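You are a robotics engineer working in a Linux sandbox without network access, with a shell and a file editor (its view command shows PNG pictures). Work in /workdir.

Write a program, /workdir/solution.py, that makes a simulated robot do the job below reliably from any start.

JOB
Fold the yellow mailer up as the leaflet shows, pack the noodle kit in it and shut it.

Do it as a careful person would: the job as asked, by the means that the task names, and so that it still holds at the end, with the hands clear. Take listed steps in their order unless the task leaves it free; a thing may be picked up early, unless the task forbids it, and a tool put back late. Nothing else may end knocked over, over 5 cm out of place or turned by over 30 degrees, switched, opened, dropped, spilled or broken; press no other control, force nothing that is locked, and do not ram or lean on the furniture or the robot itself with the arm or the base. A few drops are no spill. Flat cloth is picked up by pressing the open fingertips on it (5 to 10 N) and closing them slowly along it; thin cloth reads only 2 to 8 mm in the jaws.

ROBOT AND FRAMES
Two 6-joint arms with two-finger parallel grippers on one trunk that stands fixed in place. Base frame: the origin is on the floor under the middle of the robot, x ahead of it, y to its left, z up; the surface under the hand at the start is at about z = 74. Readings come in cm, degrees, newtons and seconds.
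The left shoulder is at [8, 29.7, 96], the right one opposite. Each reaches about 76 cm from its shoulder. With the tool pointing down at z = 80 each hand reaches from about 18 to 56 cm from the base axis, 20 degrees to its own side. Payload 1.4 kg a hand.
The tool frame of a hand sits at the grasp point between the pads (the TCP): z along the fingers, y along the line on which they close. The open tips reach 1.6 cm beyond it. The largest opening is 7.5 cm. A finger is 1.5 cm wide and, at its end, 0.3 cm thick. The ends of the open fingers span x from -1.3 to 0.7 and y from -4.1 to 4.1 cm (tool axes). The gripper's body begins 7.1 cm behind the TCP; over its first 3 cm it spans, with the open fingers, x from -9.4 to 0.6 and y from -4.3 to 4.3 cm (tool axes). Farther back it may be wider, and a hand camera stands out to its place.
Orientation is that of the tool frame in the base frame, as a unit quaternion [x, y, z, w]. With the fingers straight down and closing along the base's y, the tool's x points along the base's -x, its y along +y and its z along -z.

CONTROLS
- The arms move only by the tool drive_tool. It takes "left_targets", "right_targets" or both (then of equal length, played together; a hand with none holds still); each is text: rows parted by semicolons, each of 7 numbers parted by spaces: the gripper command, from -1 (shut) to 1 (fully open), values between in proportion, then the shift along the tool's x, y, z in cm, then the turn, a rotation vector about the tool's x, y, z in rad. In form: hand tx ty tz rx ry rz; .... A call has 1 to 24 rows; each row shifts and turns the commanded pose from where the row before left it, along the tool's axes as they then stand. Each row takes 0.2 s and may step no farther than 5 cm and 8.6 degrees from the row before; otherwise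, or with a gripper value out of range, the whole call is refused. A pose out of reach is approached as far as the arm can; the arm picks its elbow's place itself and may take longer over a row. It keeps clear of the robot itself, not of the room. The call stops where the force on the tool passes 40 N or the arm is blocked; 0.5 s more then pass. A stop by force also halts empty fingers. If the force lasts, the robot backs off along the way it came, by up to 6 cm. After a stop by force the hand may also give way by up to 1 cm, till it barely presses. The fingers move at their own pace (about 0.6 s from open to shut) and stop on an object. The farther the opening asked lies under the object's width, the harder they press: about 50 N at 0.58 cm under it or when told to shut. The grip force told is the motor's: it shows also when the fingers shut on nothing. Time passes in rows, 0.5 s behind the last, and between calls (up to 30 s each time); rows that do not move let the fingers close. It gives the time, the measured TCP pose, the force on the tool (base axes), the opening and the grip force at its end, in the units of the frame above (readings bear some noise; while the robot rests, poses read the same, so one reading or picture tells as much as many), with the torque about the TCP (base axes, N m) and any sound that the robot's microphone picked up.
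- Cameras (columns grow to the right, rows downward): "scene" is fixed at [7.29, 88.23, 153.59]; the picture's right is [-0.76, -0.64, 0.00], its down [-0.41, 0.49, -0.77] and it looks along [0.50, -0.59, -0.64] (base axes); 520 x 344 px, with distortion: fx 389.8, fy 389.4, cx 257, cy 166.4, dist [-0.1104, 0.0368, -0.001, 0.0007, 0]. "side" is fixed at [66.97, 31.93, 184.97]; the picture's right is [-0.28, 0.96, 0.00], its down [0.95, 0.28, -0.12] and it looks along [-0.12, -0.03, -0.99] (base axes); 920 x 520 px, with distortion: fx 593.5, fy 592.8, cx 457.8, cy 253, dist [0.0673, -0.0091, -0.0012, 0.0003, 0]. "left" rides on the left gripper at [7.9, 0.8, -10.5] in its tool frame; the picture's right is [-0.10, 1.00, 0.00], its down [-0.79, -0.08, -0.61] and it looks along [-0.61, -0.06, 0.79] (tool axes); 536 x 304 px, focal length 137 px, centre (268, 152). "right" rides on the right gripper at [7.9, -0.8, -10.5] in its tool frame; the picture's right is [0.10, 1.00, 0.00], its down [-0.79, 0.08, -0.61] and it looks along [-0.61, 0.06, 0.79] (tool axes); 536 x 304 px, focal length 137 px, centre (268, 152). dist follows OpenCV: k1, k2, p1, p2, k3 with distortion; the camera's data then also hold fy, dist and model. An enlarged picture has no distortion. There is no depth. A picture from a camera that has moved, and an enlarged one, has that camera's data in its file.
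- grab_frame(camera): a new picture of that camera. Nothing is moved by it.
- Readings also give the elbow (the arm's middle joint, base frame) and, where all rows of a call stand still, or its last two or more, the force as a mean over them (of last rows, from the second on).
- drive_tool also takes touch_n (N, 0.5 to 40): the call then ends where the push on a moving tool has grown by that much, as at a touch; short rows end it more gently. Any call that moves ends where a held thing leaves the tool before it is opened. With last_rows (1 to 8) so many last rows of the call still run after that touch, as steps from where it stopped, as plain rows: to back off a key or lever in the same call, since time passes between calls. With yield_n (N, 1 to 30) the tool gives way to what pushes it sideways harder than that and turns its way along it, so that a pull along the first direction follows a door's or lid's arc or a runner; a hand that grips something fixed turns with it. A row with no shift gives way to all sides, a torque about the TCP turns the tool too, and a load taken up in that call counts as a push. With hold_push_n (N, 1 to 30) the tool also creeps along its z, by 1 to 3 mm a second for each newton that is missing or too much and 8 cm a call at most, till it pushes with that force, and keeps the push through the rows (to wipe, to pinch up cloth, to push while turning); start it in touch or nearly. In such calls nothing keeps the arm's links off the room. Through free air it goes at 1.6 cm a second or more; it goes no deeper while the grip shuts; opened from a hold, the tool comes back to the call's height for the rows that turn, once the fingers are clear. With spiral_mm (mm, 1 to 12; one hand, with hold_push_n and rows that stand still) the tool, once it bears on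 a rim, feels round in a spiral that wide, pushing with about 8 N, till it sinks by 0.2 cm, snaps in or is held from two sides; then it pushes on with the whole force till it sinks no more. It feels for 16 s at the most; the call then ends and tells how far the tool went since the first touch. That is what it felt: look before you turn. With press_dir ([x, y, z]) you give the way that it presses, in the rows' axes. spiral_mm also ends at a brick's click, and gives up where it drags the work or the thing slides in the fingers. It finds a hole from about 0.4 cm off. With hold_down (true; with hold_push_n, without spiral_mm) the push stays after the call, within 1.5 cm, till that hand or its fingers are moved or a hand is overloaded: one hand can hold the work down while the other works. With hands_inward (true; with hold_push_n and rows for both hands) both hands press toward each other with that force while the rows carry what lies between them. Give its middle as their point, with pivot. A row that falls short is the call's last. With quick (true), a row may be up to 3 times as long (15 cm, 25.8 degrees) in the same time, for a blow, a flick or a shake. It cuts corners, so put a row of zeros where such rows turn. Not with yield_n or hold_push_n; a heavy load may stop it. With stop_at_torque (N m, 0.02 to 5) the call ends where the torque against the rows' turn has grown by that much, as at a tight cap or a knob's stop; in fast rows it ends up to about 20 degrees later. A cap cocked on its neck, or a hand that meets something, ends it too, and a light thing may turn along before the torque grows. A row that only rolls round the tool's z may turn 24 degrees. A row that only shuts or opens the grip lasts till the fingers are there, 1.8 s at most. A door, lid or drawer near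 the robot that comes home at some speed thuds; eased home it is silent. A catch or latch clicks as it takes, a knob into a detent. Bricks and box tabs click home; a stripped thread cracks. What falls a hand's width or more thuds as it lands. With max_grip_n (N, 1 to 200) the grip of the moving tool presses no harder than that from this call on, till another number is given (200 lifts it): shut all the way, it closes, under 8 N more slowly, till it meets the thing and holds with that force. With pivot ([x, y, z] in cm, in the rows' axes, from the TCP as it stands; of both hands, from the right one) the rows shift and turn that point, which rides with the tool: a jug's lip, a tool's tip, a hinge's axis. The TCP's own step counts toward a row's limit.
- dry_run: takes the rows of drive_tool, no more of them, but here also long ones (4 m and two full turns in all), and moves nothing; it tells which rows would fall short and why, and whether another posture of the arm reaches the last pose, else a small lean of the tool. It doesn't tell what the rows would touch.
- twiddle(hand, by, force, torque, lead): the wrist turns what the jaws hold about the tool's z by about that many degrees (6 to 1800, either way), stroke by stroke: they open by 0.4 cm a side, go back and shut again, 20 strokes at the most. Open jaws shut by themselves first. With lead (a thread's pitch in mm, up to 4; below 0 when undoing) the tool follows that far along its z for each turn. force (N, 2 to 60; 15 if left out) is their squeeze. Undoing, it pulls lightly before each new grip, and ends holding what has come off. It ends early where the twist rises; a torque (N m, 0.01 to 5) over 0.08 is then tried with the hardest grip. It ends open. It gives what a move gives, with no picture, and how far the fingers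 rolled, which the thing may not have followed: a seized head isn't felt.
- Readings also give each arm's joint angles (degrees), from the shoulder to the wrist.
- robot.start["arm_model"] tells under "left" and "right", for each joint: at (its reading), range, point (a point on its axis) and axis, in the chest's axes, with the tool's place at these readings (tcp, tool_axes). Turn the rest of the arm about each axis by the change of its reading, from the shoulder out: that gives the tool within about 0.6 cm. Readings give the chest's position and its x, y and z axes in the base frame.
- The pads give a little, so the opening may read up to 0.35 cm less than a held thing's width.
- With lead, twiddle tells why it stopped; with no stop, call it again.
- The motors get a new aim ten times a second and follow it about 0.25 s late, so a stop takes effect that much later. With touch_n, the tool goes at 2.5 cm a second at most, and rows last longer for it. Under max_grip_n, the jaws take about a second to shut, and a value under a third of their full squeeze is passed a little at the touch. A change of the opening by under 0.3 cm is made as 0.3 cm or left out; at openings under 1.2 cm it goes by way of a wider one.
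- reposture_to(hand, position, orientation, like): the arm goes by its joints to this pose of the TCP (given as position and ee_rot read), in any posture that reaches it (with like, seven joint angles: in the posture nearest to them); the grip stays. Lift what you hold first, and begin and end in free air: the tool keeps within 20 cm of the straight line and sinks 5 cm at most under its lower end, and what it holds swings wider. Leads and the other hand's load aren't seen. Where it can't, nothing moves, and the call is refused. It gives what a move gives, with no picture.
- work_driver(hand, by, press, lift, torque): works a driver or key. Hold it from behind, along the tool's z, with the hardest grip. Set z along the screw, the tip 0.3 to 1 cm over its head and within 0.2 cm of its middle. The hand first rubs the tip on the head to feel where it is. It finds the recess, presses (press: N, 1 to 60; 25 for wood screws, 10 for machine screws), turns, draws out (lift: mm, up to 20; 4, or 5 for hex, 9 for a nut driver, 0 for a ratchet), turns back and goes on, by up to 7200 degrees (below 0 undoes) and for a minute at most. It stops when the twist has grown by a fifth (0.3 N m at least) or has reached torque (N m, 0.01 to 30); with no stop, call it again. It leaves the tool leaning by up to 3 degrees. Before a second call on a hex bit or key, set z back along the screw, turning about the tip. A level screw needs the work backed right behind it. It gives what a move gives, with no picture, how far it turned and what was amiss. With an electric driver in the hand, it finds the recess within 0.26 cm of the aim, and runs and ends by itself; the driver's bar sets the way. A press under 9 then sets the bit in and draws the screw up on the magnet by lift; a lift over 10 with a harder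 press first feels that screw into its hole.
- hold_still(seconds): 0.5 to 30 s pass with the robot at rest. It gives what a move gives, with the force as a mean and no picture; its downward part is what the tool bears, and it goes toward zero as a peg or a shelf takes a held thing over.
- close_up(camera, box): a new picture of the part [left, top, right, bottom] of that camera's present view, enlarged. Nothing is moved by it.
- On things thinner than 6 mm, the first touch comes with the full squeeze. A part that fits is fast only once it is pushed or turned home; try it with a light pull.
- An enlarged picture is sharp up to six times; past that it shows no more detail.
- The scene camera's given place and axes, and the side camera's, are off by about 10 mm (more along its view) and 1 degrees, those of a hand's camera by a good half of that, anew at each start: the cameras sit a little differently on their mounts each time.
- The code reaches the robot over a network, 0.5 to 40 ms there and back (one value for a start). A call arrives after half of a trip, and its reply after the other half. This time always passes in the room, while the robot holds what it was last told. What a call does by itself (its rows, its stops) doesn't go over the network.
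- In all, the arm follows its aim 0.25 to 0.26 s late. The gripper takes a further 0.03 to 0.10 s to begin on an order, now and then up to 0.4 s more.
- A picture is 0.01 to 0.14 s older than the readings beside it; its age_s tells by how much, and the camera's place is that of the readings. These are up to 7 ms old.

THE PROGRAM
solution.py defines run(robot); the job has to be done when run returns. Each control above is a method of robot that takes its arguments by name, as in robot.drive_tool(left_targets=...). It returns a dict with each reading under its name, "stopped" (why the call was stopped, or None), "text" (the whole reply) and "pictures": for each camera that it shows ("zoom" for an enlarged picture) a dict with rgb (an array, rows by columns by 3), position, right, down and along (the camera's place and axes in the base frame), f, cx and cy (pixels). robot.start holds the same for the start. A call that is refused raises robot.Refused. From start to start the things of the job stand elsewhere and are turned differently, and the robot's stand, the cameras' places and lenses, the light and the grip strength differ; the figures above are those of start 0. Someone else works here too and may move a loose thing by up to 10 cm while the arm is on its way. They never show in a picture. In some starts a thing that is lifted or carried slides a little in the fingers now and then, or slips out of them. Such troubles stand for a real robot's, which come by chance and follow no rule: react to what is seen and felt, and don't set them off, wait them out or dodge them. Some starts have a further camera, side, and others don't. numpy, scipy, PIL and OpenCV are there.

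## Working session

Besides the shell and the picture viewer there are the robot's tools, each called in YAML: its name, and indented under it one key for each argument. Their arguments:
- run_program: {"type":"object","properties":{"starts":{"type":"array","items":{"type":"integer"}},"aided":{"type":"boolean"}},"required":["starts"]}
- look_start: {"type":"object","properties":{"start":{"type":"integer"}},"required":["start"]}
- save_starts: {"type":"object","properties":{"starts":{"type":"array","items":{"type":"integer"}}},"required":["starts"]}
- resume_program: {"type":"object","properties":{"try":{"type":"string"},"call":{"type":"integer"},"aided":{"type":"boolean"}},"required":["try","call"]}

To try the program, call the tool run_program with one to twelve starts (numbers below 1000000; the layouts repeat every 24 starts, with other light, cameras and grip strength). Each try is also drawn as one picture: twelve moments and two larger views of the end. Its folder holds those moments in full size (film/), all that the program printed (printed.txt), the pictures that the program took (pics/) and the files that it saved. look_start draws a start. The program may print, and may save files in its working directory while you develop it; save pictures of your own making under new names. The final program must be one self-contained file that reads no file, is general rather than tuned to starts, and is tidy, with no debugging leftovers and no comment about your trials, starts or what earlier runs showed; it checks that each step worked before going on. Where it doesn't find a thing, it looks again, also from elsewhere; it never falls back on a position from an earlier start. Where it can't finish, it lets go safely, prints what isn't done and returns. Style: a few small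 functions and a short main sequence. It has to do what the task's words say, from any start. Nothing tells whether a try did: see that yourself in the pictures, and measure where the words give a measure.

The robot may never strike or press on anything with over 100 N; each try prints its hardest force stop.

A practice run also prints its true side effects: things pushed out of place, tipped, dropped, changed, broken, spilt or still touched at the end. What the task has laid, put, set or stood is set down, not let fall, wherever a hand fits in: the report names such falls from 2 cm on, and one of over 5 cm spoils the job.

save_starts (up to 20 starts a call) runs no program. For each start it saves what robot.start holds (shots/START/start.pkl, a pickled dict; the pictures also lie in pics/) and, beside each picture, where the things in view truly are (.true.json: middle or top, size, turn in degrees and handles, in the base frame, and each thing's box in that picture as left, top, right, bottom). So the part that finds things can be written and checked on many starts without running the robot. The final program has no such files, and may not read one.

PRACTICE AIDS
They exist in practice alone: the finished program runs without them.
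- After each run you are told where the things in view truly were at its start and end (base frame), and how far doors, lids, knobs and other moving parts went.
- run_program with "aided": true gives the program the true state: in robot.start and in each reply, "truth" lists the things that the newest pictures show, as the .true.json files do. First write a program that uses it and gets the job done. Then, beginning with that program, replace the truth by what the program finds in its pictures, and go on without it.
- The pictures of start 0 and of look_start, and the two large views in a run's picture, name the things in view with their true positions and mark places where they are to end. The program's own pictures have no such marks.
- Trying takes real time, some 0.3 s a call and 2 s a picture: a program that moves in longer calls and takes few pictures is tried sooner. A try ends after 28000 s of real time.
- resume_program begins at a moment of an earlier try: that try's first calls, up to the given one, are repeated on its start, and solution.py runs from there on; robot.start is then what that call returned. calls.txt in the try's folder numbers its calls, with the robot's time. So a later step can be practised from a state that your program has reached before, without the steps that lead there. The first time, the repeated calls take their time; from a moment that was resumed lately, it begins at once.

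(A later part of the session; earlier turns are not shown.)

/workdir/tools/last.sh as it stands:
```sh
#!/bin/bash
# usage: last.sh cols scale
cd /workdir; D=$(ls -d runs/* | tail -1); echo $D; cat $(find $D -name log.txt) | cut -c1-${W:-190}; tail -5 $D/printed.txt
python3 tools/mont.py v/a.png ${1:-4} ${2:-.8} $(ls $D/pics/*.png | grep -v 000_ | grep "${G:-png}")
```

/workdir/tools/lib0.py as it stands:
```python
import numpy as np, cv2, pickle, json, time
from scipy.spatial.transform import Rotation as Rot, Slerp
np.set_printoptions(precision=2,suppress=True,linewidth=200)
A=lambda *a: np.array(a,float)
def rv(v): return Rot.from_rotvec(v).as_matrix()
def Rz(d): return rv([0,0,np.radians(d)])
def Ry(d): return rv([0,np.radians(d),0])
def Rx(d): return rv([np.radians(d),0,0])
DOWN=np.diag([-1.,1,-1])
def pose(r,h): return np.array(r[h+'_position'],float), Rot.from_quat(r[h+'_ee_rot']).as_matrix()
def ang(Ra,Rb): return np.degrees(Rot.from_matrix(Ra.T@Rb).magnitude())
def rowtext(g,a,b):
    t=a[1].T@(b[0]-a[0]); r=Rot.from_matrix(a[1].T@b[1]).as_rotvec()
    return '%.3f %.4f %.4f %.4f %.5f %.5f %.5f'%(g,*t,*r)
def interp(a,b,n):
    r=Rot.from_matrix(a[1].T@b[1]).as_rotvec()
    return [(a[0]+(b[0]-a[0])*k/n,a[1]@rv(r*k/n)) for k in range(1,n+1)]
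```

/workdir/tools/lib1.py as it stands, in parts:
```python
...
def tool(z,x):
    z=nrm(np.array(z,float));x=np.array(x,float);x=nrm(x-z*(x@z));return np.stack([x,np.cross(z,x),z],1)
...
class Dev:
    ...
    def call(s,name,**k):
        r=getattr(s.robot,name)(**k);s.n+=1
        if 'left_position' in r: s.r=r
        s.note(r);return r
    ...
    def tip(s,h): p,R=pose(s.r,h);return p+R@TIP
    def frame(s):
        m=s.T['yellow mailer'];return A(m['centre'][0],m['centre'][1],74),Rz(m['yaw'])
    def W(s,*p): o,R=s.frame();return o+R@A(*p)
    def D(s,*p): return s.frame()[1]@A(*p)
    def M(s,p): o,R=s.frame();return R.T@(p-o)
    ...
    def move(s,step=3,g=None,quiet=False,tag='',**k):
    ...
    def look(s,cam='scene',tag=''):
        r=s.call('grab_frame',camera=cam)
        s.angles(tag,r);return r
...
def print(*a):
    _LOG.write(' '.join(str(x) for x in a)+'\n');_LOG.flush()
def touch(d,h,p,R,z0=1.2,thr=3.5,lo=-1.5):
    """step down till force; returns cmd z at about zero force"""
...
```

```bash
cd /workdir && cat exp.py; ls start0 start0/pics; cat shots/10/pics/*side*.true.json | head -c 6000
```

```text
def run(robot):
    d=Dev(robot);D=[]
    def rec(h): D.append((h,d.cmd[h],{k:v for k,v in d.r.items() if k not in('pictures','truth','text')}))
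    for h,p,R in(('right',A(40,-30,74),Rz(30)@DOWN),('left',A(40,35,74),Rz(-20)@DOWN)):
        d.move(**{h:[(p+[0,0,10],R),(p+[0,0,1],R)]},g=-1);rec(h)
        d.move(**{h:[(p+[0,0,-.9],R)]},step=.5);rec(h)
        for o,w in[([2,0,0],0),([-2,0,0],0),([0,0,0],0),([0,2,0],0),([0,-2,0],0),([0,0,0],0),([0,0,0],[8,0,0]),([0,0,0],[-8,0,0]),([0,0,0],[0,8,0]),([0,0,0],[0,-8,0]),([0,0,0],[0,0,10]),([0,0,0],[0,0,-10])]:
            d.move(**{h:[(p+[0,0,-.9]+o,rv(np.radians(A(0,0,0)+w))@R)]},step=1)
            d.call('hold_still',seconds=1);rec(h);d.call('grab_frame',camera=h)
        d.move(**{h:[(p+[0,0,15],R)]});rec(h)
    pickle.dump(D,open('stiff.pkl','wb'))
    d.move(left=[(A(30,50,100),DOWN)])
    # keep-out map for right arm
    for az,tilt,roll in[(0,0,0),(0,0,90),(0,0,-60),(0,30,0),(45,30,0),(90,30,0),(90,50,0),(45,50,0)]:
      for y,z in[(-10,74),(5,74),(-10,84)]:
        R=Rz(az)@Ry(-tilt)@DOWN@Rz(roll)
        a=d.cmd['right'];b=(A(38,y,z)-R@TIP,R);rows=[rowtext(-1,a,b)]
        for k in range(23):
            c=(b[0]-[1,0,0],R);rows.append(rowtext(-1,b,c));b=c
        t=robot.dry_run(right_targets=';'.join(rows))['text']
        print(az,tilt,roll,y,z,t[:200])
start0:
pics

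start0/pics:
000_left.json
000_left.png
000_right.json
000_right.png
000_scene.json
000_scene.png
000_side.json
000_side.png
{"time_s": 0.0, "things": [{"name": "yellow mailer", "centre": [37.1, 2.7, 74.1], "size": [21.1, 13.2, 0.2], "yaw": -106.0, "tilt": 0, "foot_top_z": [74.0, 74.2], "box": [445, 129, 530, 218]}, {"name": "noodle kit", "centre": [67.0, -23.2, 75.9], "size": [17.0, 5.6, 3.8], "yaw": 130.0, "tilt": 0, "foot_top_z": [74.0, 77.8], "box": [309, 188, 378, 214]}, {"name": "yellow mailer inside", "top": [37.5, 2.6, 74.2], "size": [17.2, 10.6], "yaw": -106.0}, {"name": "yellow mailer right inner wall", "centre": [31.6, -16.9, 74.1], "handles": [[30.9, -19.1, 74.1]], "moves": "turns", "axis": [-0.96, 0.27, 0.0], "pivot": [32.4, -13.9, 74.1], "now": 0.0, "shut_open": [90.0, 0.0], "box": [419, 94, 468, 138]}, {"name": "yellow mailer right wall top", "centre": [32.5, -13.7, 74.1], "moves": "turns", "axis": [-0.96, 0.27, 0.0], "pivot": [32.5, -13.4, 74.1], "now": 0.0, "shut_open": [90.0, 0.0], "box": [431, 110, 468, 139]}, {"name": "yellow mailer right back ear", "centre": [42.7, -12.7, 74.1], "handles": [[41.6, -14.9, 74.1]], "moves": "turns", "axis": [-0.96, 0.27, 0.0], "pivot": [43.7, -9.9, 74.1], "now": 0.0, "shut_open": [90.0, 0.0], "box": [419, 142, 445, 171]}, {"name": "yellow mailer right outer wall", "centre": [33.4, -10.5, 74.1], "moves": "turns", "axis": [-0.96, 0.27, 0.0], "pivot": [34.2, -7.5, 74.1], "now": 0.0, "shut_open": [90.0, 0.0], "box": [431, 111, 483, 157]}, {"name": "yellow mailer left front ear", "centre": [31.5, 18.1, 74.1], "handles": [[32.5, 20.3, 74.1]], "moves": "turns", "axis": [0.96, -0.27, 0.0], "pivot": [30.5, 15.3, 74.1], "now": -0.0, "shut_open": [90.0, 0.0], "box": [529, 179, 555, 205]}, {"name": "yellow mailer front wall", "centre":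 [27.8, 5.3, 74.1], "moves": "turns", "axis": [0.27, 0.96, 0.0], "pivot": [30.7, 4.5, 74.1], "now": 0.0, "shut_open": [90.0, 0.0], "box": [483, 117, 546, 189]}, {"name": "yellow mailer left outer wall", "centre": [40.8, 15.9, 74.1], "moves": "turns", "axis": [0.96, -0.27, 0.0], "pivot": [40.0, 12.9, 74.1], "now": 0.0, "shut_open": [90.0, 0.0], "box": [491, 190, 543, 236]}, {"name": "yellow mailer left wall top", "centre": [41.7, 19.1, 74.1], "moves": "turns", "axis": [0.96, -0.27, 0.0], "pivot": [41.6, 18.8, 74.1], "now": 0.0, "shut_open": [90.0, 0.0], "box": [506, 208, 543, 237]}, {"name": "yellow mailer right lid wing", "centre": [52.6, -14.3, 74.1], "handles": [[53.4, -16.8, 74.1]], "moves": "turns", "axis": [-0.96, 0.27, 0.0], "pivot": [52.9, -11.9, 74.1], "now": 0.0, "shut_open": [90.0, 0.0], "box": [386, 169, 428, 200]}, {"name": "yellow mailer left inner wall", "centre": [42.6, 22.3, 74.1], "handles": [[43.2, 24.4, 74.1]], "moves": "turns", "axis": [0.96, -0.27, 0.0], "pivot": [41.8, 19.3, 74.1], "now": 0.0, "shut_open": [90.0, 0.0], "box": [506, 209, 555, 254]}, {"name": "yellow mailer right front ear", "centre": [24.3, -7.5, 74.1], "handles": [[24.0, -10.0, 74.1]], "moves": "turns", "axis": [-0.96, 0.27, 0.0], "pivot": [24.9, -4.6, 74.1], "now": -0.0, "shut_open": [90.0, 0.0], "box": [472, 102, 501, 129]}, {"name": "yellow mailer left back ear", "centre": [49.9, 12.9, 74.1], "handles": [[50.2, 15.4, 74.1]], "moves": "turns", "axis": [0.96, -0.27, 0.0], "pivot": [49.3, 10.0, 74.1], "now": 0.0, "shut_open": [90.0, 0.0], "box": [473, 218, 502, 245]}, {"name": "yellow mailer back wall", "centre": [46.4, 0.1, 74.1], "moves": "turns", "axis": [-0.27, -0.96, 0.0], "pivot": [43.4, 0.9, 74.1], "now": -0.0, "shut_open": [90.0, 0.0], "box": [427, 158, 490, 231]}]}
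```

View /workdir/start0/pics/000_side.png

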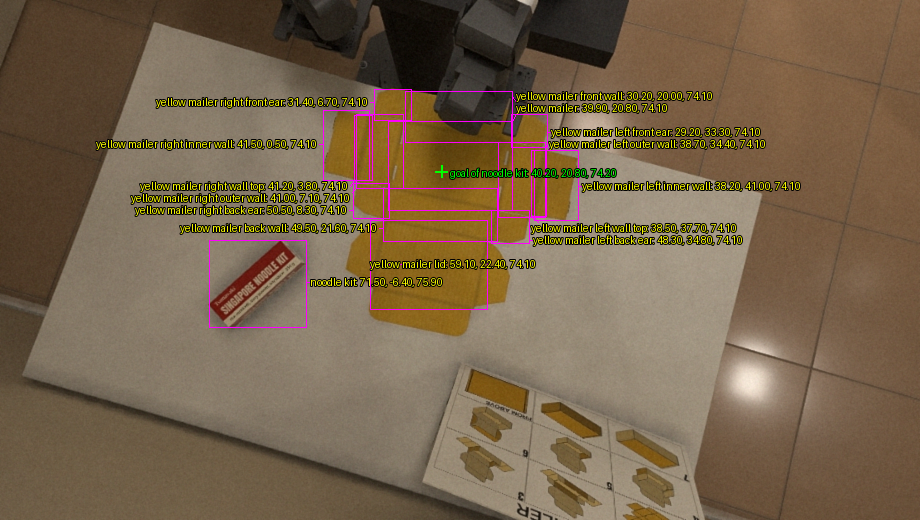

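View /workdir/start0/pics/000_scene.png

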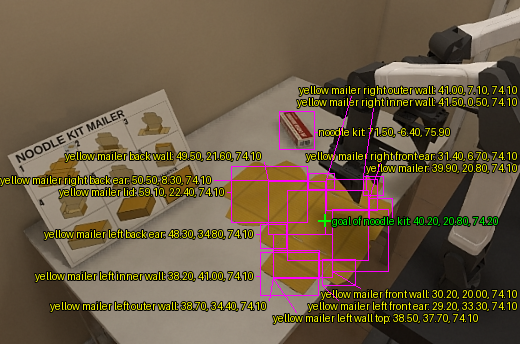

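```bash
cd /workdir && ls v; ls runs/002_start0 runs/002_start0/pics; cat tools/mont.py; python3 -c "
import pickle
s=pickle.load(open('shots/10/start.pkl','rb'))
print(s.keys()); print(s['text'][:3000])"
```

```text
a.png
b.png
c.png
d.png
e.png
rect.png
runs/002_start0:
calls.txt
film
film.png
pics
printed.txt
solution.py

runs/002_start0/pics:
000_left.json
000_left.png
000_right.json
000_right.png
000_scene.json
000_scene.png
000_side.json
000_side.png
001_zoom.json
001_zoom.png
002_zoom.json
002_zoom.png
003_zoom.json
003_zoom.png
004_zoom.json
004_zoom.png
005_zoom.json
005_zoom.png
006_zoom.json
006_zoom.png
007_zoom.json
007_zoom.png
008_zoom.json
008_zoom.png
009_zoom.json
009_zoom.png
010_zoom.json
010_zoom.png
import sys
from PIL import Image, ImageDraw
def mont(files,out,cols,scale=1.0,label=True):
    ims=[Image.open(f).convert('RGB') for f in files]
    w=int(max(i.width for i in ims)*scale);h=int(max(i.height for i in ims)*scale)
    rows=(len(ims)+cols-1)//cols
    M=Image.new('RGB',(w*cols,h*rows))
    for k,i in enumerate(ims):
        i=i.resize((int(i.width*scale),int(i.height*scale)),Image.LANCZOS)
        if label: ImageDraw.Draw(i).text((3,3),'/'.join(files[k].split('/')[-3:]),fill=(0,255,0))
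        M.paste(i,((k%cols)*w,(k//cols)*h))
    M.save(out)
if __name__=='__main__':
    mont(sys.argv[4:],sys.argv[1],int(sys.argv[2]),float(sys.argv[3]))
dict_keys(['stopped', 'text', 'time', 'left_position', 'left_ee_rot', 'left_ft_force', 'left_torque', 'left_gripper_width', 'left_grip_force', 'left_joint angles', 'left_elbow', 'right_position', 'right_ee_rot', 'right_ft_force', 'right_torque', 'right_gripper_width', 'right_grip_force', 'right_joint angles', 'right_elbow', 'chest position', 'chest axes', 'pictures', 'arm_model'])
time: 0.0
left_position: [31.71, 10.69, 97.55]
left_ee_rot: [0.002, 1.0, -0.004, 0.002]
left_ft_force: [0.8, 0.0, 0.3]
left_torque: [0.0, 0.0, 0.0]
left_gripper_width: 7.5
left_grip_force: 0.1
left_joint angles: [32.6, 18.5, 0.0, 84.0, 77.1, 89.7, 32.3]
left_elbow: [14.69, 24.41, 121.01]
right_position: [36.78, -21.0, 95.16]
right_ee_rot: [-0.002, 1.0, 0.004, 0.003]
right_ft_force: [-0.2, 0.9, -0.6]
right_torque: [0.01, -0.01, 0.01]
right_gripper_width: 7.5
right_grip_force: 0.1
right_joint angles: [14.3, 19.9, 0.0, 87.6, 72.2, 89.7, 14.0]
right_elbow: [16.59, -27.28, 120.81]
chest position: [0.01, 0.01, 95.99]
chest axes: [[1.0, 0.0, 0.0], [0.0, 1.0, 0.0], [0.0, 0.0, 1.0]]
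```

```bash
cd /workdir && python3 tools/mont.py v/a.png 3 0.7 runs/002_start0/pics/00[1-9]_zoom.png
```

```text
(no output)
```

View /workdir/v/a.png

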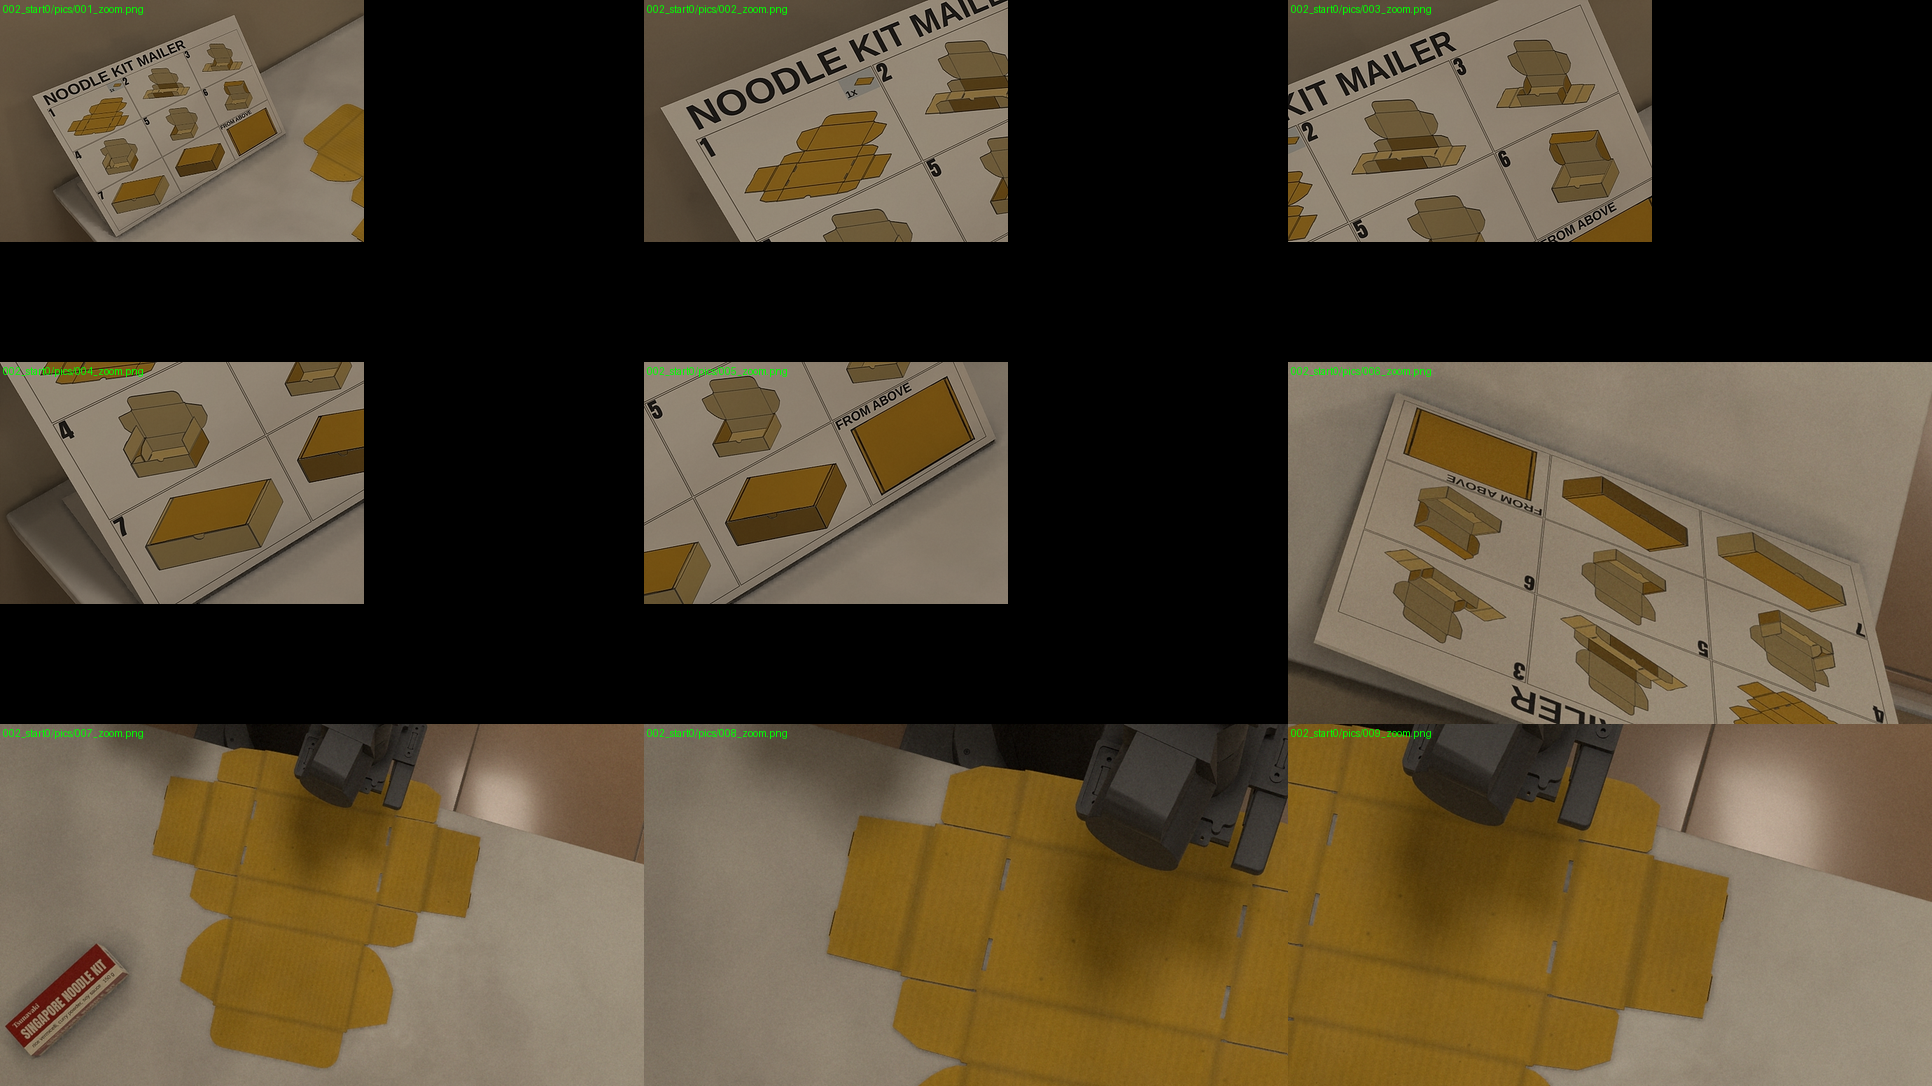

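```bash
cd /workdir && cat > mk.sh <<'E'
#!/bin/bash
cd /workdir; cat tools/lib0.py tools/kin.py tools/lib1.py exp.py > solution.py
E
chmod +x mk.sh; cat > exp.py <<'E'
def run(robot):
    d=Dev(robot);d.look('side','start')
    X,Y,Z=d.D(1,0,0),d.D(0,1,0),A(0,0,1)
    RL=tool(-Z,-Y)
    d.move(left=[(d.W(-2,0,8),RL),(d.W(-2,0,1),RL)],g=-1)
    d.move(left=[(d.W(-2,0,-.6),RL)],step=.5)
    def side(tag):
        r=d.call('grab_frame',camera='right');T=d.T
        print('   ',tag,[T[k]['now'] for k in('right outer wall','right wall top','right inner wall')],'h',T['right inner wall']['handles'][0][2],'tip',d.M(d.tip('right')),'F',d.frame()[1].T@A(*d.r['right_ft_force']),'M',T['yellow mailer']['centre'],T['yellow mailer']['yaw'])
    for tilt in(0,6,-8):
        R=tool(-Z*np.cos(np.radians(tilt))-X*np.sin(np.radians(tilt)),-Y)
        d.move(right=[(d.W(24.6,0,6),R)],g=-1,quiet=True)
        z=touch(d,'right',(24.6,0),R);print('tilt',tilt,'z',z)
        for pre,n in((.7,4),(1.8,4),(1.8,12),(3,4)):
            print(' pre',pre,'rows',n)
            d.move(right=[(d.W(24.8,0,1),R),(d.W(24.8,0,z-.05),R)],quiet=True,step=2)
            d.move(right=[(d.W(23.4-pre,0,z-.05),R)],quiet=True,step=.7)
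            side('pre ')
            d.move(right=[(d.W(23.4-pre-.8,0,z+3),R)],quiet=True,step=3.2/n)
            side('lift')
            d.move(right=[(d.W(26,0,4),R)],quiet=True)
            side('free')
            if d.T['right inner wall']['handles'][0][2]>74.15:
                d.move(right=[(d.W(26,0,8),R),(d.W(21,0,8),R),(d.W(21,0,1),R),(d.W(21,0,z-.1),R),(d.W(21,0,4),R),(d.W(25,0,4),R)],quiet=True)
                side('flat')
E
./mk.sh
```

```text
(no output)
```

run_program:
  starts: [10]
  aided: true

```text
start 10: the program ran to its end; ended at 104 s after 123 calls; force stops 0; side effects: kit is still touched; picture: runs/013_start10/film.png
truly, at the start (base frame, cm): yellow mailer middle [37.1, 2.7, 74.1], turned -106.0 degrees; noodle kit middle [67.0, -23.2, 75.9], turned 130.0 degrees; yellow mailer inside top [37.5, 2.6, 74.2], turned -106.0 degrees; yellow mailer right inner wall middle [31.6, -16.9, 74.1], turned to 0.0 degrees (shut 90.0, open 0.0); yellow mailer right wall top middle [32.5, -13.7, 74.1], turned to 0.0 degrees (shut 90.0, open 0.0); yellow mailer right back ear middle [42.7, -12.7, 74.1], turned to 0.0 degrees (shut 90.0, open 0.0); yellow mailer right outer wall middle [33.4, -10.5, 74.1], turned to 0.0 degrees (shut 90.0, open 0.0); yellow mailer left front ear middle [31.5, 18.1, 74.1], turned to -0.0 degrees (shut 90.0, open 0.0); yellow mailer front wall middle [27.8, 5.3, 74.1], turned to 0.0 degrees (shut 90.0, open 0.0); yellow mailer left outer wall middle [40.8, 15.9, 74.1], turned to 0.0 degrees (shut 90.0, open 0.0); yellow mailer left wall top middle [41.7, 19.1, 74.1], turned to 0.0 degrees (shut 90.0, open 0.0); yellow mailer right lid wing middle [52.6, -14.3, 74.1], turned to 0.0 degrees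 (shut 90.0, open 0.0); yellow mailer left inner wall middle [42.6, 22.3, 74.1], turned to 0.0 degrees (shut 90.0, open 0.0); yellow mailer right front ear middle [24.3, -7.5, 74.1], turned to -0.0 degrees (shut 90.0, open 0.0); yellow mailer left back ear middle [49.9, 12.9, 74.1], turned to 0.0 degrees (shut 90.0, open 0.0); yellow mailer back wall middle [46.4, 0.1, 74.1], turned to -0.0 degrees (shut 90.0, open 0.0)
truly, at the end (base frame, cm): yellow mailer middle [37.1, 3.8, 74.1], turned -107.0 degrees; noodle kit middle [67.0, -23.2, 75.9], turned 130.0 degrees; yellow mailer inside top [37.5, 3.7, 74.2], turned -107.0 degrees; yellow mailer right inner wall middle [31.1, -15.6, 74.1], turned to -0.0 degrees (shut 90.0, open 0.0); yellow mailer back wall middle [46.4, 0.9, 74.1], turned to 0.0 degrees (shut 90.0, open 0.0); yellow mailer front wall middle [27.9, 6.7, 74.1], turned to 0.1 degrees (shut 90.0, open 0.0); yellow mailer right wall top middle [32.0, -12.5, 74.1], turned to -0.1 degrees (shut 90.0, open 0.0); yellow mailer left outer wall middle [41.2, 16.9, 74.1], turned to 0.0 degrees (shut 90.0, open 0.0); yellow mailer right outer wall middle [33.0, -9.3, 74.1], turned to 0.1 degrees (shut 90.0, open 0.0); yellow mailer left back ear middle [50.2, 13.6, 74.1], turned to 0.0 degrees (shut 90.0, open 0.0); yellow mailer left wall top middle [42.2, 20.0, 74.1], turned to -0.0 degrees (shut 90.0, open 0.0); yellow mailer left front ear middle [31.9, 19.3, 74.1], turned to 0.0 degrees (shut 90.0, open 0.0); yellow mailer right back ear middle [42.3, -11.8, 74.1], turned to 0.0 degrees (shut 90.0, open 0.0); yellow mailer right front ear middle [24.0, -6.1, 74.1], turned to -0.0 degrees (shut 90.0, open 0.0); yellow mailer left inner wall middle [43.1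, 23.2, 74.1], turned to -0.0 degrees (shut 90.0, open 0.0); yellow mailer lid middle [55.5, -2.0, 74.1], turned to -0.0 degrees (shut 90.0, open 0.0)
truly, parts that move: yellow mailer right inner wall turns from 90 (shut) to 0 (open) degrees: 0 at the start, -0.4 to 13.9 on the way, -0 at the end; yellow mailer right wall top turns from 90 (shut) to 0 (open) degrees: 0 at the start, -0.5 to 13.8 on the way, -0.1 at the end; yellow mailer right back ear turns from 90 (shut) to 0 (open) degrees: 0 at the start, 0 to 0 on the way, 0 at the end; yellow mailer right outer wall turns from 90 (shut) to 0 (open) degrees: 0 at the start, 0 to 5.1 on the way, 0.1 at the end; yellow mailer left front ear turns from 90 (shut) to 0 (open) degrees: -0 at the start, -0 to -0 on the way, 0 at the end; yellow mailer front wall turns from 90 (shut) to 0 (open) degrees: 0 at the start, 0 to 0.1 on the way, 0.1 at the end; yellow mailer left outer wall turns from 90 (shut) to 0 (open) degrees: 0 at the start, 0 to 0.1 on the way, 0 at the end; yellow mailer left wall top turns from 90 (shut) to 0 (open) degrees: 0 at the start, 0 to 0 on the way, -0 at the end
```

```bash
cd /workdir && tools/last.sh 6 .5
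```

```text
runs/013_start10
#1 start M [37.1, 2.7, 74.1] -106.0 0 BW=-0 FW=0 LBE=0 LFE=-0 LIW=0 LOW=0 LWT=0 RBE=0 RFE=-0 RIW=0 RLW=0 ROW=0 RWT=0
#2  l tipM [-1.97  0.22  1.07] err [0.03 0.22 0.07] F [ 0.59 -0.97 -0.2 ] w 0.0 
#3  l tipM [-1.92  0.14  0.05] err [0.08 0.14 0.65] F [ 0.07  2.31 11.6 ] w 0.0 
tilt 0 z -0.2071428571428571
 pre 0.7 rows 4
    pre  [0.0, -0.0, -0.0] h 74.1 tip [23.83 -0.24 -0.12] F [ 3.85 -0.35  3.3 ] M [37.1, 2.7, 74.1] -106.0
    lift [0.0, -0.0, -0.0] h 74.1 tip [22.07  0.03  2.57] F [-0.15  0.16  0.2 ] M [37.1, 2.7, 74.1] -106.0
    free [0.0, -0.0, -0.0] h 74.1 tip [25.96  0.25  3.79] F [-0.88  0.16 -0.1 ] M [37.1, 2.7, 74.1] -106.0
 pre 1.8 rows 4
    pre  [0.0, -0.0, 0.0] h 74.1 tip [22.62 -0.13 -0.11] F [ 5.08 -0.31  3.5 ] M [37.1, 2.7, 74.1] -106.0
    lift [0.1, 0.2, 0.3] h 74.2 tip [21.06  0.03  2.69] F [-0.61  0.66 -1.7 ] M [37.0, 2.8, 74.1] -106.0
    free [0.1, 0.2, 0.3] h 74.2 tip [26.13 -0.24  3.8 ] F [ 0.37  0.52 -1.3 ] M [37.0, 2.8, 74.1] -106.0
    flat [0.1, 0.2, 0.3] h 74.2 tip [24.94 -0.12  3.95] F [-1.02  0.64 -1.  ] M [37.0, 2.8, 74.1] -106.0
 pre 1.8 rows 12
    pre  [0.1, 0.2, 0.3] h 74.2 tip [23.73 -0.2  -0.19] F [5.84 1.05 6.2 ] M [37.0, 2.8, 74.1] -106.0
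    lift [2.7, 9.6, 9.5] h 76.5 tip [22.06 -0.37  2.56] F [ 3.49  0.17 -0.2 ] M [37.0, 2.8, 74.1] -106.0
    free [0.1, -0.0, 0.0] h 74.1 tip [25.62  0.13  3.85] F [-1.32  0.97 -0.8 ] M [37.0, 2.8, 74.1] -106.0
 pre 3 rows 4
    pre  [0.1, -0.0, 0.0] h 74.1 tip [22.73 -0.39 -0.17] F [ 5.22 -0.06  5.9 ] M [37.0, 2.8, 74.1] -106.0
    lift [0.7, -0.5, -0.4] h 74.2 tip [20.6  -0.36  2.58] F [ 0.04 -0.51 -0.9 ] M [37.1, 3.0, 74.1] -106.0
    free [0.7, -0.5, -0.4] h 74.2 tip [26.1  -0.01  3.82] F [-0.51  0.69 -0.7 ] M [37.1, 3.0, 74.1] -106.0
    flat [0.7, -0.5, -0.4] h 74.2 tip [25.11  0.03  3.84] F [-0.14  1.21 -0.3 ] M [37.1, 3.0, 74.1] -106.0
tilt 6 z 0.05714285714285718
 pre 0.7 rows 4
    pre  [0.6, -0.5, -0.4] h 74.2 tip [24.15 -0.23 -0.06] F [ 3.2  -0.64  2.6 ] M [37.0, 3.0, 74.1] -106.0
    lift [0.6, -0.5, -0.4] h 74.2 tip [22.18  0.17  2.73] F [0.34 0.62 0.3 ] M [37.0, 3.0, 74.1] -106.0
    free [0.6, -0.5, -0.4] h 74.2 tip [26.15  0.13  3.63] F [-0.88  0.89 -0.4 ] M [37.0, 3.0, 74.1] -106.0
    flat [0.2, -0.3, -0.1] h 74.1 tip [24.97 -0.24  3.95] F [-0.28  0.96 -1.  ] M [37.0, 3.0, 74.1] -106.0
 pre 1.8 rows 4
    pre  [0.2, -0.3, -0.1] h 74.1 tip [23.36 -0.34 -0.09] F [5.93 0.35 5.1 ] M [37.0, 3.0, 74.1] -106.0
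    lift [0.2, -0.2, -0.1] h 74.1 tip [20.9  -0.05  2.78] F [ 0.22 -0.04 -0.7 ] M [37.0, 3.0, 74.1] -106.0
    free [0.2, -0.2, -0.1] h 74.1 tip [25.96  0.14  3.79] F [-0.52  1.1  -0.3 ] M [37.0, 3.0, 74.1] -106.0
 pre 1.8 rows 12
    pre  [0.2, -0.2, -0.1] h 74.1 tip [23.08 -0.32 -0.06] F [3.53 0.39 2.  ] M [37.0, 3.0, 74.1] -106.0
    lift [0.0, 1.1, 1.2] h 74.3 tip [21.02  0.05  2.82] F [-0.34  0.11 -0.2 ] M [37.0, 3.1, 74.1] -106.0
    free [0.0, 1.1, 1.2] h 74.3 tip [25.93  0.04  3.66] F [-1.88  1.12  0.1 ] M [37.0, 3.1, 74.1] -106.0
    flat [0.0, 1.1, 1.2] h 74.3 tip [25.14 -0.01  3.65] F [-0.98  2.32 -1.2 ] M [37.0, 3.1, 74.1] -106.0
 pre 3 rows 4
    pre  [0.0, 1.1, 1.2] h 74.3 tip [22.79 -0.46 -0.11] F [6.17 2.08 6.4 ] M [37.0, 3.1, 74.1] -106.0
    lift [0.0, 13.8, 13.9] h 76.7 tip [21.83 -0.22  2.7 ] F [ 4.9  -0.28  0.4 ] M [37.1, 3.3, 74.1] -107.0
    free [0.1, 0.0, 0.0] h 74.1 tip [26.03 -0.05  4.05] F [-0.82  0.27 -0.1 ] M [37.1, 3.3, 74.1] -107.0
tilt -8 z -0.30357142857142855
 pre 0.7 rows 4
    pre  [0.1, 0.0, 0.0] h 74.1 tip [23.4  -0.27 -0.22] F [ 3.4  -0.84  2.6 ] M [37.1, 3.3, 74.1] -107.0
    lift [0.1, 0.0, 0.0] h 74.1 tip [21.83  0.02  2.55] F [ 0.4  -0.29 -1.1 ] M [37.1, 3.3, 74.1] -107.0
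    free [0.1, 0.0, 0.0] h 74.1 tip [25.96  0.05  3.94] F [-1.04 -0.01 -0.1 ] M [37.1, 3.3, 74.1] -107.0
 pre 1.8 rows 4
    pre  [0.1, 0.0, 0.0] h 74.1 tip [22.79 -0.27 -0.23] F [1.5  1.61 3.6 ] M [37.1, 3.3, 74.1] -107.0
    lift [5.1, 8.0, 7.7] h 76.7 tip [22.04 -0.31  2.61] F [ 2.75 -0.1  -0.9 ] M [37.1, 3.3, 74.1] -107.0
    free [0.0, 0.1, 0.3] h 74.1 tip [26.19 -0.05  3.89] F [-1.32  1.58 -0.4 ] M [37.1, 3.3, 74.1] -107.0
 pre 1.8 rows 12
    pre  [0.0, 0.1, 0.3] h 74.1 tip [22.56 -0.28 -0.21] F [ 3.95 -0.26  2.8 ] M [37.1, 3.3, 74.1] -107.0
    lift [3.2, 9.5, 9.3] h 76.6 tip [22.01 -0.33  2.55] F [3.08 0.52 0.7 ] M [37.1, 3.3, 74.1] -107.0
    free [0.1, 0.0, 0.2] h 74.1 tip [26.24 -0.12  3.77] F [-0.19  1.3  -0.8 ] M [37.1, 3.3, 74.1] -107.0
 pre 3 rows 4
    pre  [0.1, 0.8, 0.8] h 74.3 tip [22.51 -0.46 -0.09] F [ 6.37 -0.98  0.7 ] M [37.1, 3.6, 74.1] -107.0
    lift [0.4, 13.1, 13.0] h 76.6 tip [21.79 -0.56  2.64] F [ 4.01 -0.13 -0.5 ] M [37.1, 3.8, 74.1] -107.0
    free [0.1, -0.1, -0.0] h 74.1 tip [26.38 -0.02  3.85] F [-1.53  0.89 -0.6 ] M [37.1, 3.8, 74.1] -107.0
```

```bash
cd /workdir && cat > exp.py <<'E'
def run(robot):
    d=Dev(robot);d.look('side','start')
    X,Y,Z=d.D(1,0,0),d.D(0,1,0),A(0,0,1)
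    RL=tool(-Z,-Y)
    d.move(left=[(d.W(-4,0,8),RL),(d.W(-4,0,1),RL)],g=-1)
    d.move(left=[(d.W(-4,0,-1.1),RL)],step=.5)
    def side(tag,names=('right back ear','back wall')):
        r=d.call('grab_frame',camera='side');T=d.T
        print('   ',d.n,tag,[T[k]['now'] for k in names],'tip',d.M(d.tip('right')),'F',d.frame()[1].T@A(*d.r['right_ft_force']),'M',T['yellow mailer']['centre'],T['yellow mailer']['yaw'])
    tilt=-8
    R=tool(-Z*np.cos(np.radians(tilt))-X*np.sin(np.radians(tilt)),-Y)
    R0=tool(-Z,-Y)
    d.move(right=[(d.W(18,9.3,6),R)],g=-1,quiet=True)
    z=touch(d,'right',(18,9.3),R);print('tilt',tilt,'z',z)
    arc=lambda r,a:d.W(10.34+r*np.cos(np.radians(a)),9.3,z+r*np.sin(np.radians(a)))
    for k in range(3):
        d.move(right=[(d.W(18,9.3,1),R),(d.W(18,9.3,z-.05),R)],quiet=True,step=2)
        d.move(right=[(d.W(16.65-2,9.3,z-.05),R)],quiet=True,step=.7);side('pre')
        d.move(right=[(d.W(10.34-2+6.3*np.cos(np.radians(a)),9.3,z+6.1*np.sin(np.radians(a))),R) for a in range(5,45,5)],quiet=True);side('lift')
        if d.T['right back ear']['now']>20: break
        d.move(right=[(d.W(18,9.3,5),R)],quiet=True)
    for a in (60,75,90,105,120,135,150,165):
        d.move(right=[(arc(4,b),R0) for b in range(60,a+1,15)],quiet=True,step=1);side('at %d'%a)
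        if a>=75:
            d.move(right=[(arc(4,b),R0) for b in range(a,59,-15)]+[(d.W(17,9.3,3),R0)],quiet=True,step=2);side('  free')
            if a in(90,135,165):
                d.call('hold_still',seconds=10);side('  10s')
    d.call('hold_still',seconds=30);side('  40s')
E
./mk.sh
```

```text
(no output)
```

run_program:
  starts: [10]
  aided: true

```text
start 10: the program ran to its end; ended at 123 s after 62 calls; force stops 0; side effects: kit is still touched; picture: runs/014_start10/film.png
truly, at the start (base frame, cm): yellow mailer middle [37.1, 2.7, 74.1], turned -106.0 degrees; noodle kit middle [67.0, -23.2, 75.9], turned 130.0 degrees; yellow mailer inside top [37.5, 2.6, 74.2], turned -106.0 degrees; yellow mailer right inner wall middle [31.6, -16.9, 74.1], turned to 0.0 degrees (shut 90.0, open 0.0); yellow mailer right wall top middle [32.5, -13.7, 74.1], turned to 0.0 degrees (shut 90.0, open 0.0); yellow mailer right back ear middle [42.7, -12.7, 74.1], turned to 0.0 degrees (shut 90.0, open 0.0); yellow mailer right outer wall middle [33.4, -10.5, 74.1], turned to 0.0 degrees (shut 90.0, open 0.0); yellow mailer left front ear middle [31.5, 18.1, 74.1], turned to -0.0 degrees (shut 90.0, open 0.0); yellow mailer front wall middle [27.8, 5.3, 74.1], turned to 0.0 degrees (shut 90.0, open 0.0); yellow mailer left outer wall middle [40.8, 15.9, 74.1], turned to 0.0 degrees (shut 90.0, open 0.0); yellow mailer left wall top middle [41.7, 19.1, 74.1], turned to 0.0 degrees (shut 90.0, open 0.0); yellow mailer right lid wing middle [52.6, -14.3, 74.1], turned to 0.0 degrees (shut 90.0, open 0.0); yellow mailer left inner wall middle [42.6, 22.3, 74.1], turned to 0.0 degrees (shut 90.0, open 0.0); yellow mailer right front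 ear middle [24.3, -7.5, 74.1], turned to -0.0 degrees (shut 90.0, open 0.0); yellow mailer left back ear middle [49.9, 12.9, 74.1], turned to 0.0 degrees (shut 90.0, open 0.0); yellow mailer back wall middle [46.4, 0.1, 74.1], turned to -0.0 degrees (shut 90.0, open 0.0)
truly, at the end (base frame, cm): yellow mailer middle [37.0, 2.7, 74.1], turned -106.0 degrees; noodle kit middle [67.0, -23.2, 75.9], turned 130.0 degrees; yellow mailer inside top [37.4, 2.6, 74.2], turned -106.0 degrees; yellow mailer right back ear middle [42.7, -12.5, 75.0], turned to 18.6 degrees (shut 90.0, open 0.0); yellow mailer left outer wall middle [40.7, 15.9, 74.1], turned to 0.0 degrees (shut 90.0, open 0.0); yellow mailer right wall top middle [32.4, -13.7, 74.1], turned to -0.0 degrees (shut 90.0, open 0.0); yellow mailer right inner wall middle [31.5, -16.8, 74.1], turned to -0.0 degrees (shut 90.0, open 0.0); yellow mailer back wall middle [46.4, 0.1, 74.1], turned to 0.0 degrees (shut 90.0, open 0.0); yellow mailer right outer wall middle [33.3, -10.5, 74.1], turned to 0.0 degrees (shut 90.0, open 0.0); yellow mailer front wall middle [27.7, 5.3, 74.1], turned to 0.0 degrees (shut 90.0, open 0.0); yellow mailer left wall top middle [41.6, 19.1, 74.1], turned to -0.0 degrees (shut 90.0, open 0.0); yellow mailer left back ear middle [49.8, 13.0, 74.1], turned to 0.0 degrees (shut 90.0, open 0.0); yellow mailer right lid wing middle [52.6, -14.2, 74.1], turned to -0.0 degrees (shut 90.0, open 0.0); yellow mailer left front ear middle [31.4, 18.1, 74.1], turned to 0.0 degrees (shut 90.0, open 0.0); yellow mailer left inner wall middle [42.5, 22.3, 74.1], turned to -0.0 degrees (shut 90.0, open 0.0); yellow mailer lid middle [55.6, -2.5, 74.1], turned to -0.0 degrees (shut 90.0, open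 0.0)
truly, parts that move: yellow mailer right inner wall turns from 90 (shut) to 0 (open) degrees: 0 at the start, 0 to 0 on the way, -0 at the end; yellow mailer right wall top turns from 90 (shut) to 0 (open) degrees: 0 at the start, 0 to 0 on the way, -0 at the end; yellow mailer right back ear turns from 90 (shut) to 0 (open) degrees: 0 at the start, 0 to 43.8 on the way, 18.6 at the end; yellow mailer right outer wall turns from 90 (shut) to 0 (open) degrees: 0 at the start, 0 to 0 on the way, 0 at the end; yellow mailer left front ear turns from 90 (shut) to 0 (open) degrees: -0 at the start, -0 to -0 on the way, 0 at the end; yellow mailer front wall turns from 90 (shut) to 0 (open) degrees: 0 at the start, 0 to 0 on the way, 0 at the end; yellow mailer left outer wall turns from 90 (shut) to 0 (open) degrees: 0 at the start, 0 to 0 on the way, 0 at the end; yellow mailer left wall top turns from 90 (shut) to 0 (open) degrees: 0 at the start, 0 to 0 on the way, -0 at the end
```

```bash
cd /workdir && tools/last.sh 6 .35
```

```text
runs/014_start10
#1 start M [37.1, 2.7, 74.1] -106.0 0 BW=-0 FW=0 LBE=0 LFE=-0 LIW=0 LOW=0 LWT=0 RBE=0 RFE=-0 RIW=0 RLW=0 ROW=0 RWT=0
#2  l tipM [-3.95  0.25  1.12] err [0.05 0.25 0.12] F [ 1.13  0.43 -0.2 ] w 0.0 
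#3  l tipM [-3.94  0.08 -0.07] err [0.06 0.08 1.03] F [-0.19  1.4  16.5 ] w 0.0 
tilt -8 z -0.3428571428571428
    16 pre [0.1, 0.0] tip [15.81  9.16 -0.18] F [ 4.47 -1.42  1.5 ] M [37.1, 2.7, 74.1] -106.0
    18 lift [3.2, 0.0] tip [13.3   9.44  3.45] F [ 1.36 -0.03 -0.5 ] M [37.1, 2.7, 74.1] -106.0
    22 pre [3.5, 0.0] tip [15.92  9.14 -0.16] F [ 4.33 -0.94  1.7 ] M [37.1, 2.7, 74.1] -106.0
    24 lift [42.6, 0.0] tip [14.28  9.13  3.71] F [ 3.38 -1.63  1.4 ] M [37.1, 2.7, 74.1] -106.0
    26 at 60 [35.0, 0.0] tip [14.63  9.2   3.11] F [5.26 3.8  4.1 ] M [37.1, 2.7, 74.1] -106.0
    28 at 75 [43.8, 0.0] tip [13.99  9.16  3.78] F [6.62 0.86 5.5 ] M [37.1, 2.7, 74.1] -106.0
    30   free [18.7, 0.0] tip [17.16  9.23  2.88] F [ 0.12  2.12 -1.4 ] M [37.1, 2.7, 74.1] -106.0
    32 at 90 [18.7, 0.0] tip [10.52  9.41  3.7 ] F [ 2.47 -2.1   0.5 ] M [37.1, 2.7, 74.1] -106.0
    34   free [18.7, 0.0] tip [17.2   9.27  2.89] F [-1.91  1.95 -0.6 ] M [37.1, 2.7, 74.1] -106.0
    36   10s [18.7, 0.0] tip [17.24  9.24  2.88] F [-0.18  0.99  0.5 ] M [37.1, 2.7, 74.1] -106.0
    38 at 105 [18.7, 0.0] tip [9.46 9.33 3.48] F [-0.01 -1.04 -0.5 ] M [37.1, 2.7, 74.1] -106.0
    40   free [18.7, 0.0] tip [17.25  9.3   2.79] F [-0.77  1.24  0.  ] M [37.1, 2.7, 74.1] -106.0
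    42 at 120 [18.7, 0.0] tip [8.4  9.45 3.11] F [ 2.58 -1.76  0.8 ] M [37.1, 2.7, 74.1] -106.0
    44   free [18.7, 0.0] tip [17.07  9.22  2.79] F [-1.1   0.93 -0.4 ] M [37.1, 2.7, 74.1] -106.0
    46 at 135 [18.7, 0.0] tip [7.56 9.49 2.55] F [ 0.54 -2.24  0.2 ] M [37.1, 2.7, 74.1] -106.0
    48   free [18.7, 0.0] tip [17.06  9.34  2.8 ] F [-0.62  1.8  -0.3 ] M [37.0, 2.7, 74.1] -106.0
    50   10s [18.7, 0.0] tip [17.07  9.31  2.81] F [-0.5  1.  -0.3] M [37.0, 2.7, 74.1] -106.0
    52 at 150 [18.7, 0.0] tip [7.12 9.27 1.53] F [ 2.03 -1.29  0.8 ] M [37.0, 2.7, 74.1] -106.0
    54   free [18.7, 0.0] tip [17.15  9.33  2.68] F [-0.55  1.92 -0.9 ] M [37.0, 2.7, 74.1] -106.0
    56 at 165 [18.7, 0.0] tip [6.6  9.2  0.58] F [ 1.76 -1.06  0.1 ] M [37.0, 2.7, 74.1] -106.0
    58   free [18.7, 0.0] tip [17.29  9.25  2.71] F [-0.3   1.06  0.  ] M [37.0, 2.7, 74.1] -106.0
    60   10s [18.7, 0.0] tip [17.31  9.22  2.72] F [-0.56  0.88  0.  ] M [37.0, 2.7, 74.1] -106.0
    62   40s [18.6, 0.0] tip [17.29  9.25  2.77] F [-0.14  0.48  0.7 ] M [37.0, 2.7, 74.1] -106.0
```

```bash
cd /workdir && sed -n 25,34p runs/014_start10/calls.txt | cut -c1-200; cat > exp.py <<'E'
def run(robot):
    d=Dev(robot);d.look('side','start')
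    X,Y,Z=d.D(1,0,0),d.D(0,1,0),A(0,0,1)
    def side(tag,names=('right back ear','back wall')):
        r=d.call('grab_frame',camera='side');T=d.T
        print('   ',d.n,tag,[T[k]['now'] for k in names],'tip',d.M(d.tip('right')),'F',d.frame()[1].T@A(*d.r['right_ft_force']),'M',T['yellow mailer']['centre'],T['yellow mailer']['yaw'])
    Rt=lambda tilt:tool(-Z*np.cos(np.radians(tilt))-X*np.sin(np.radians(tilt)),-Y)
    arc=lambda r,a:d.W(10.34-.5+r*np.cos(np.radians(a)),9.3,-.2+r*np.sin(np.radians(a)))
    d.move(right=[(d.W(18,9.3,3),Rt(0)),(d.W(18,9.3,.6),Rt(40)),(d.W(15.5,9.3,.6),Rt(40))],quiet=True,step=2);side('under')
    d.move(right=[(arc(4.8,b),Rt(40)) for b in range(15,61,15)],quiet=True,step=2);side('60')
    for a in (60,75,90,105,120,135,150,165):
        d.move(right=[(arc(4.5,b),Rt(30)) for b in range(max(30,a-45),a+1,15)],quiet=True,step=1);side('at %d'%a)
        d.move(right=[(arc(4.5,b),Rt(30)) for b in range(a,max(20,a-76),-15)],quiet=True,step=2);side('  free')
    d.call('hold_still',seconds=30);side('  30s')
E
./mk.sh
```

```text
25 23.7 s drive_tool
26 23.7 s grab_frame
27 24.9 s drive_tool
28 24.9 s grab_frame
29 26.5 s drive_tool
30 26.5 s grab_frame
31 28.9 s drive_tool
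32 28.9 s grab_frame
33 30.6 s drive_tool
34 30.7 s grab_frame
```

resume_program:
  try: "runs/014_start10"
  call: 30
  aided: true

```text
start 10: the program ran to its end; ended at 93 s after 39 calls; force stops 0; side effects: kit is still touched; kit right back ear is still touched; picture: runs/015_start10/film.png
truly, at the start (base frame, cm): yellow mailer middle [37.1, 2.7, 74.1], turned -106.0 degrees; noodle kit middle [67.0, -23.2, 75.9], turned 130.0 degrees; yellow mailer inside top [37.5, 2.6, 74.2], turned -106.0 degrees; yellow mailer right inner wall middle [31.6, -16.9, 74.1], turned to 0.0 degrees (shut 90.0, open 0.0); yellow mailer right wall top middle [32.5, -13.7, 74.1], turned to 0.0 degrees (shut 90.0, open 0.0); yellow mailer right back ear middle [42.7, -12.7, 74.1], turned to 0.0 degrees (shut 90.0, open 0.0); yellow mailer right outer wall middle [33.4, -10.5, 74.1], turned to 0.0 degrees (shut 90.0, open 0.0); yellow mailer left front ear middle [31.5, 18.1, 74.1], turned to -0.0 degrees (shut 90.0, open 0.0); yellow mailer front wall middle [27.8, 5.3, 74.1], turned to 0.0 degrees (shut 90.0, open 0.0); yellow mailer left outer wall middle [40.8, 15.9, 74.1], turned to 0.0 degrees (shut 90.0, open 0.0); yellow mailer left wall top middle [41.7, 19.1, 74.1], turned to 0.0 degrees (shut 90.0, open 0.0); yellow mailer right lid wing middle [52.6, -14.3, 74.1], turned to 0.0 degrees (shut 90.0, open 0.0); yellow mailer left inner wall middle [42.6, 22.3, 74.1], turned to 0.0 degrees (shut 90.0, open 0.0); yellow mailer right front ear middle [24.3, -7.5, 74.1], turned to -0.0 degrees (shut 90.0, open 0.0); yellow mailer left back ear middle [49.9, 12.9, 74.1], turned to 0.0 degrees (shut 90.0, open 0.0); yellow mailer back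 wall middle [46.4, 0.1, 74.1], turned to -0.0 degrees (shut 90.0, open 0.0)
truly, at the end (base frame, cm): yellow mailer middle [37.0, 2.8, 74.1], turned -106.0 degrees; noodle kit middle [67.0, -23.2, 75.9], turned 130.0 degrees; yellow mailer inside top [37.4, 2.7, 74.2], turned -106.0 degrees; yellow mailer right back ear middle [43.5, -9.5, 77.1], turned to 94.2 degrees (shut 90.0, open 0.0); yellow mailer left outer wall middle [40.7, 16.0, 74.1], turned to 0.0 degrees (shut 90.0, open 0.0); yellow mailer back wall middle [46.4, 0.2, 74.1], turned to 0.0 degrees (shut 90.0, open 0.0); yellow mailer right outer wall middle [33.4, -10.4, 74.1], turned to 0.0 degrees (shut 90.0, open 0.0); yellow mailer front wall middle [27.7, 5.3, 74.1], turned to 0.0 degrees (shut 90.0, open 0.0); yellow mailer right lid wing middle [52.6, -14.1, 74.1], turned to 0.0 degrees (shut 90.0, open 0.0); yellow mailer left wall top middle [41.6, 19.2, 74.1], turned to -0.0 degrees (shut 90.0, open 0.0); yellow mailer right wall top middle [32.5, -13.6, 74.1], turned to -0.0 degrees (shut 90.0, open 0.0); yellow mailer left back ear middle [49.8, 13.0, 74.1], turned to 0.0 degrees (shut 90.0, open 0.0); yellow mailer left front ear middle [31.4, 18.1, 74.1], turned to 0.0 degrees (shut 90.0, open 0.0); yellow mailer right inner wall middle [31.6, -16.8, 74.1], turned to -0.0 degrees (shut 90.0, open 0.0); yellow mailer left inner wall middle [42.5, 22.3, 74.1], turned to -0.0 degrees (shut 90.0, open 0.0); yellow mailer lid middle [55.6, -2.4, 74.1], turned to -0.0 degrees (shut 90.0, open 0.0)
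truly, parts that move: yellow mailer right inner wall turns from 90 (shut) to 0 (open) degrees: 0 at the start, 0 to 0 on the way, -0 at the end; yellow mailer right wall top turns from 90 (shut) to 0 (open) degrees: 0 at the start, 0 to 0 on the way, -0 at the end; yellow mailer right back ear turns from 90 (shut) to 0 (open) degrees: 0 at the start, 0 to 172 on the way, 94.2 at the end; yellow mailer right outer wall turns from 90 (shut) to 0 (open) degrees: 0 at the start, 0 to 0 on the way, 0 at the end; yellow mailer left front ear turns from 90 (shut) to 0 (open) degrees: -0 at the start, -0 to -0 on the way, 0 at the end; yellow mailer front wall turns from 90 (shut) to 0 (open) degrees: 0 at the start, 0 to 0 on the way, 0 at the end; yellow mailer left outer wall turns from 90 (shut) to 0 (open) degrees: 0 at the start, 0 to 0 on the way, 0 at the end; yellow mailer left wall top turns from 90 (shut) to 0 (open) degrees: 0 at the start, 0 to 0 on the way, -0 at the end
```

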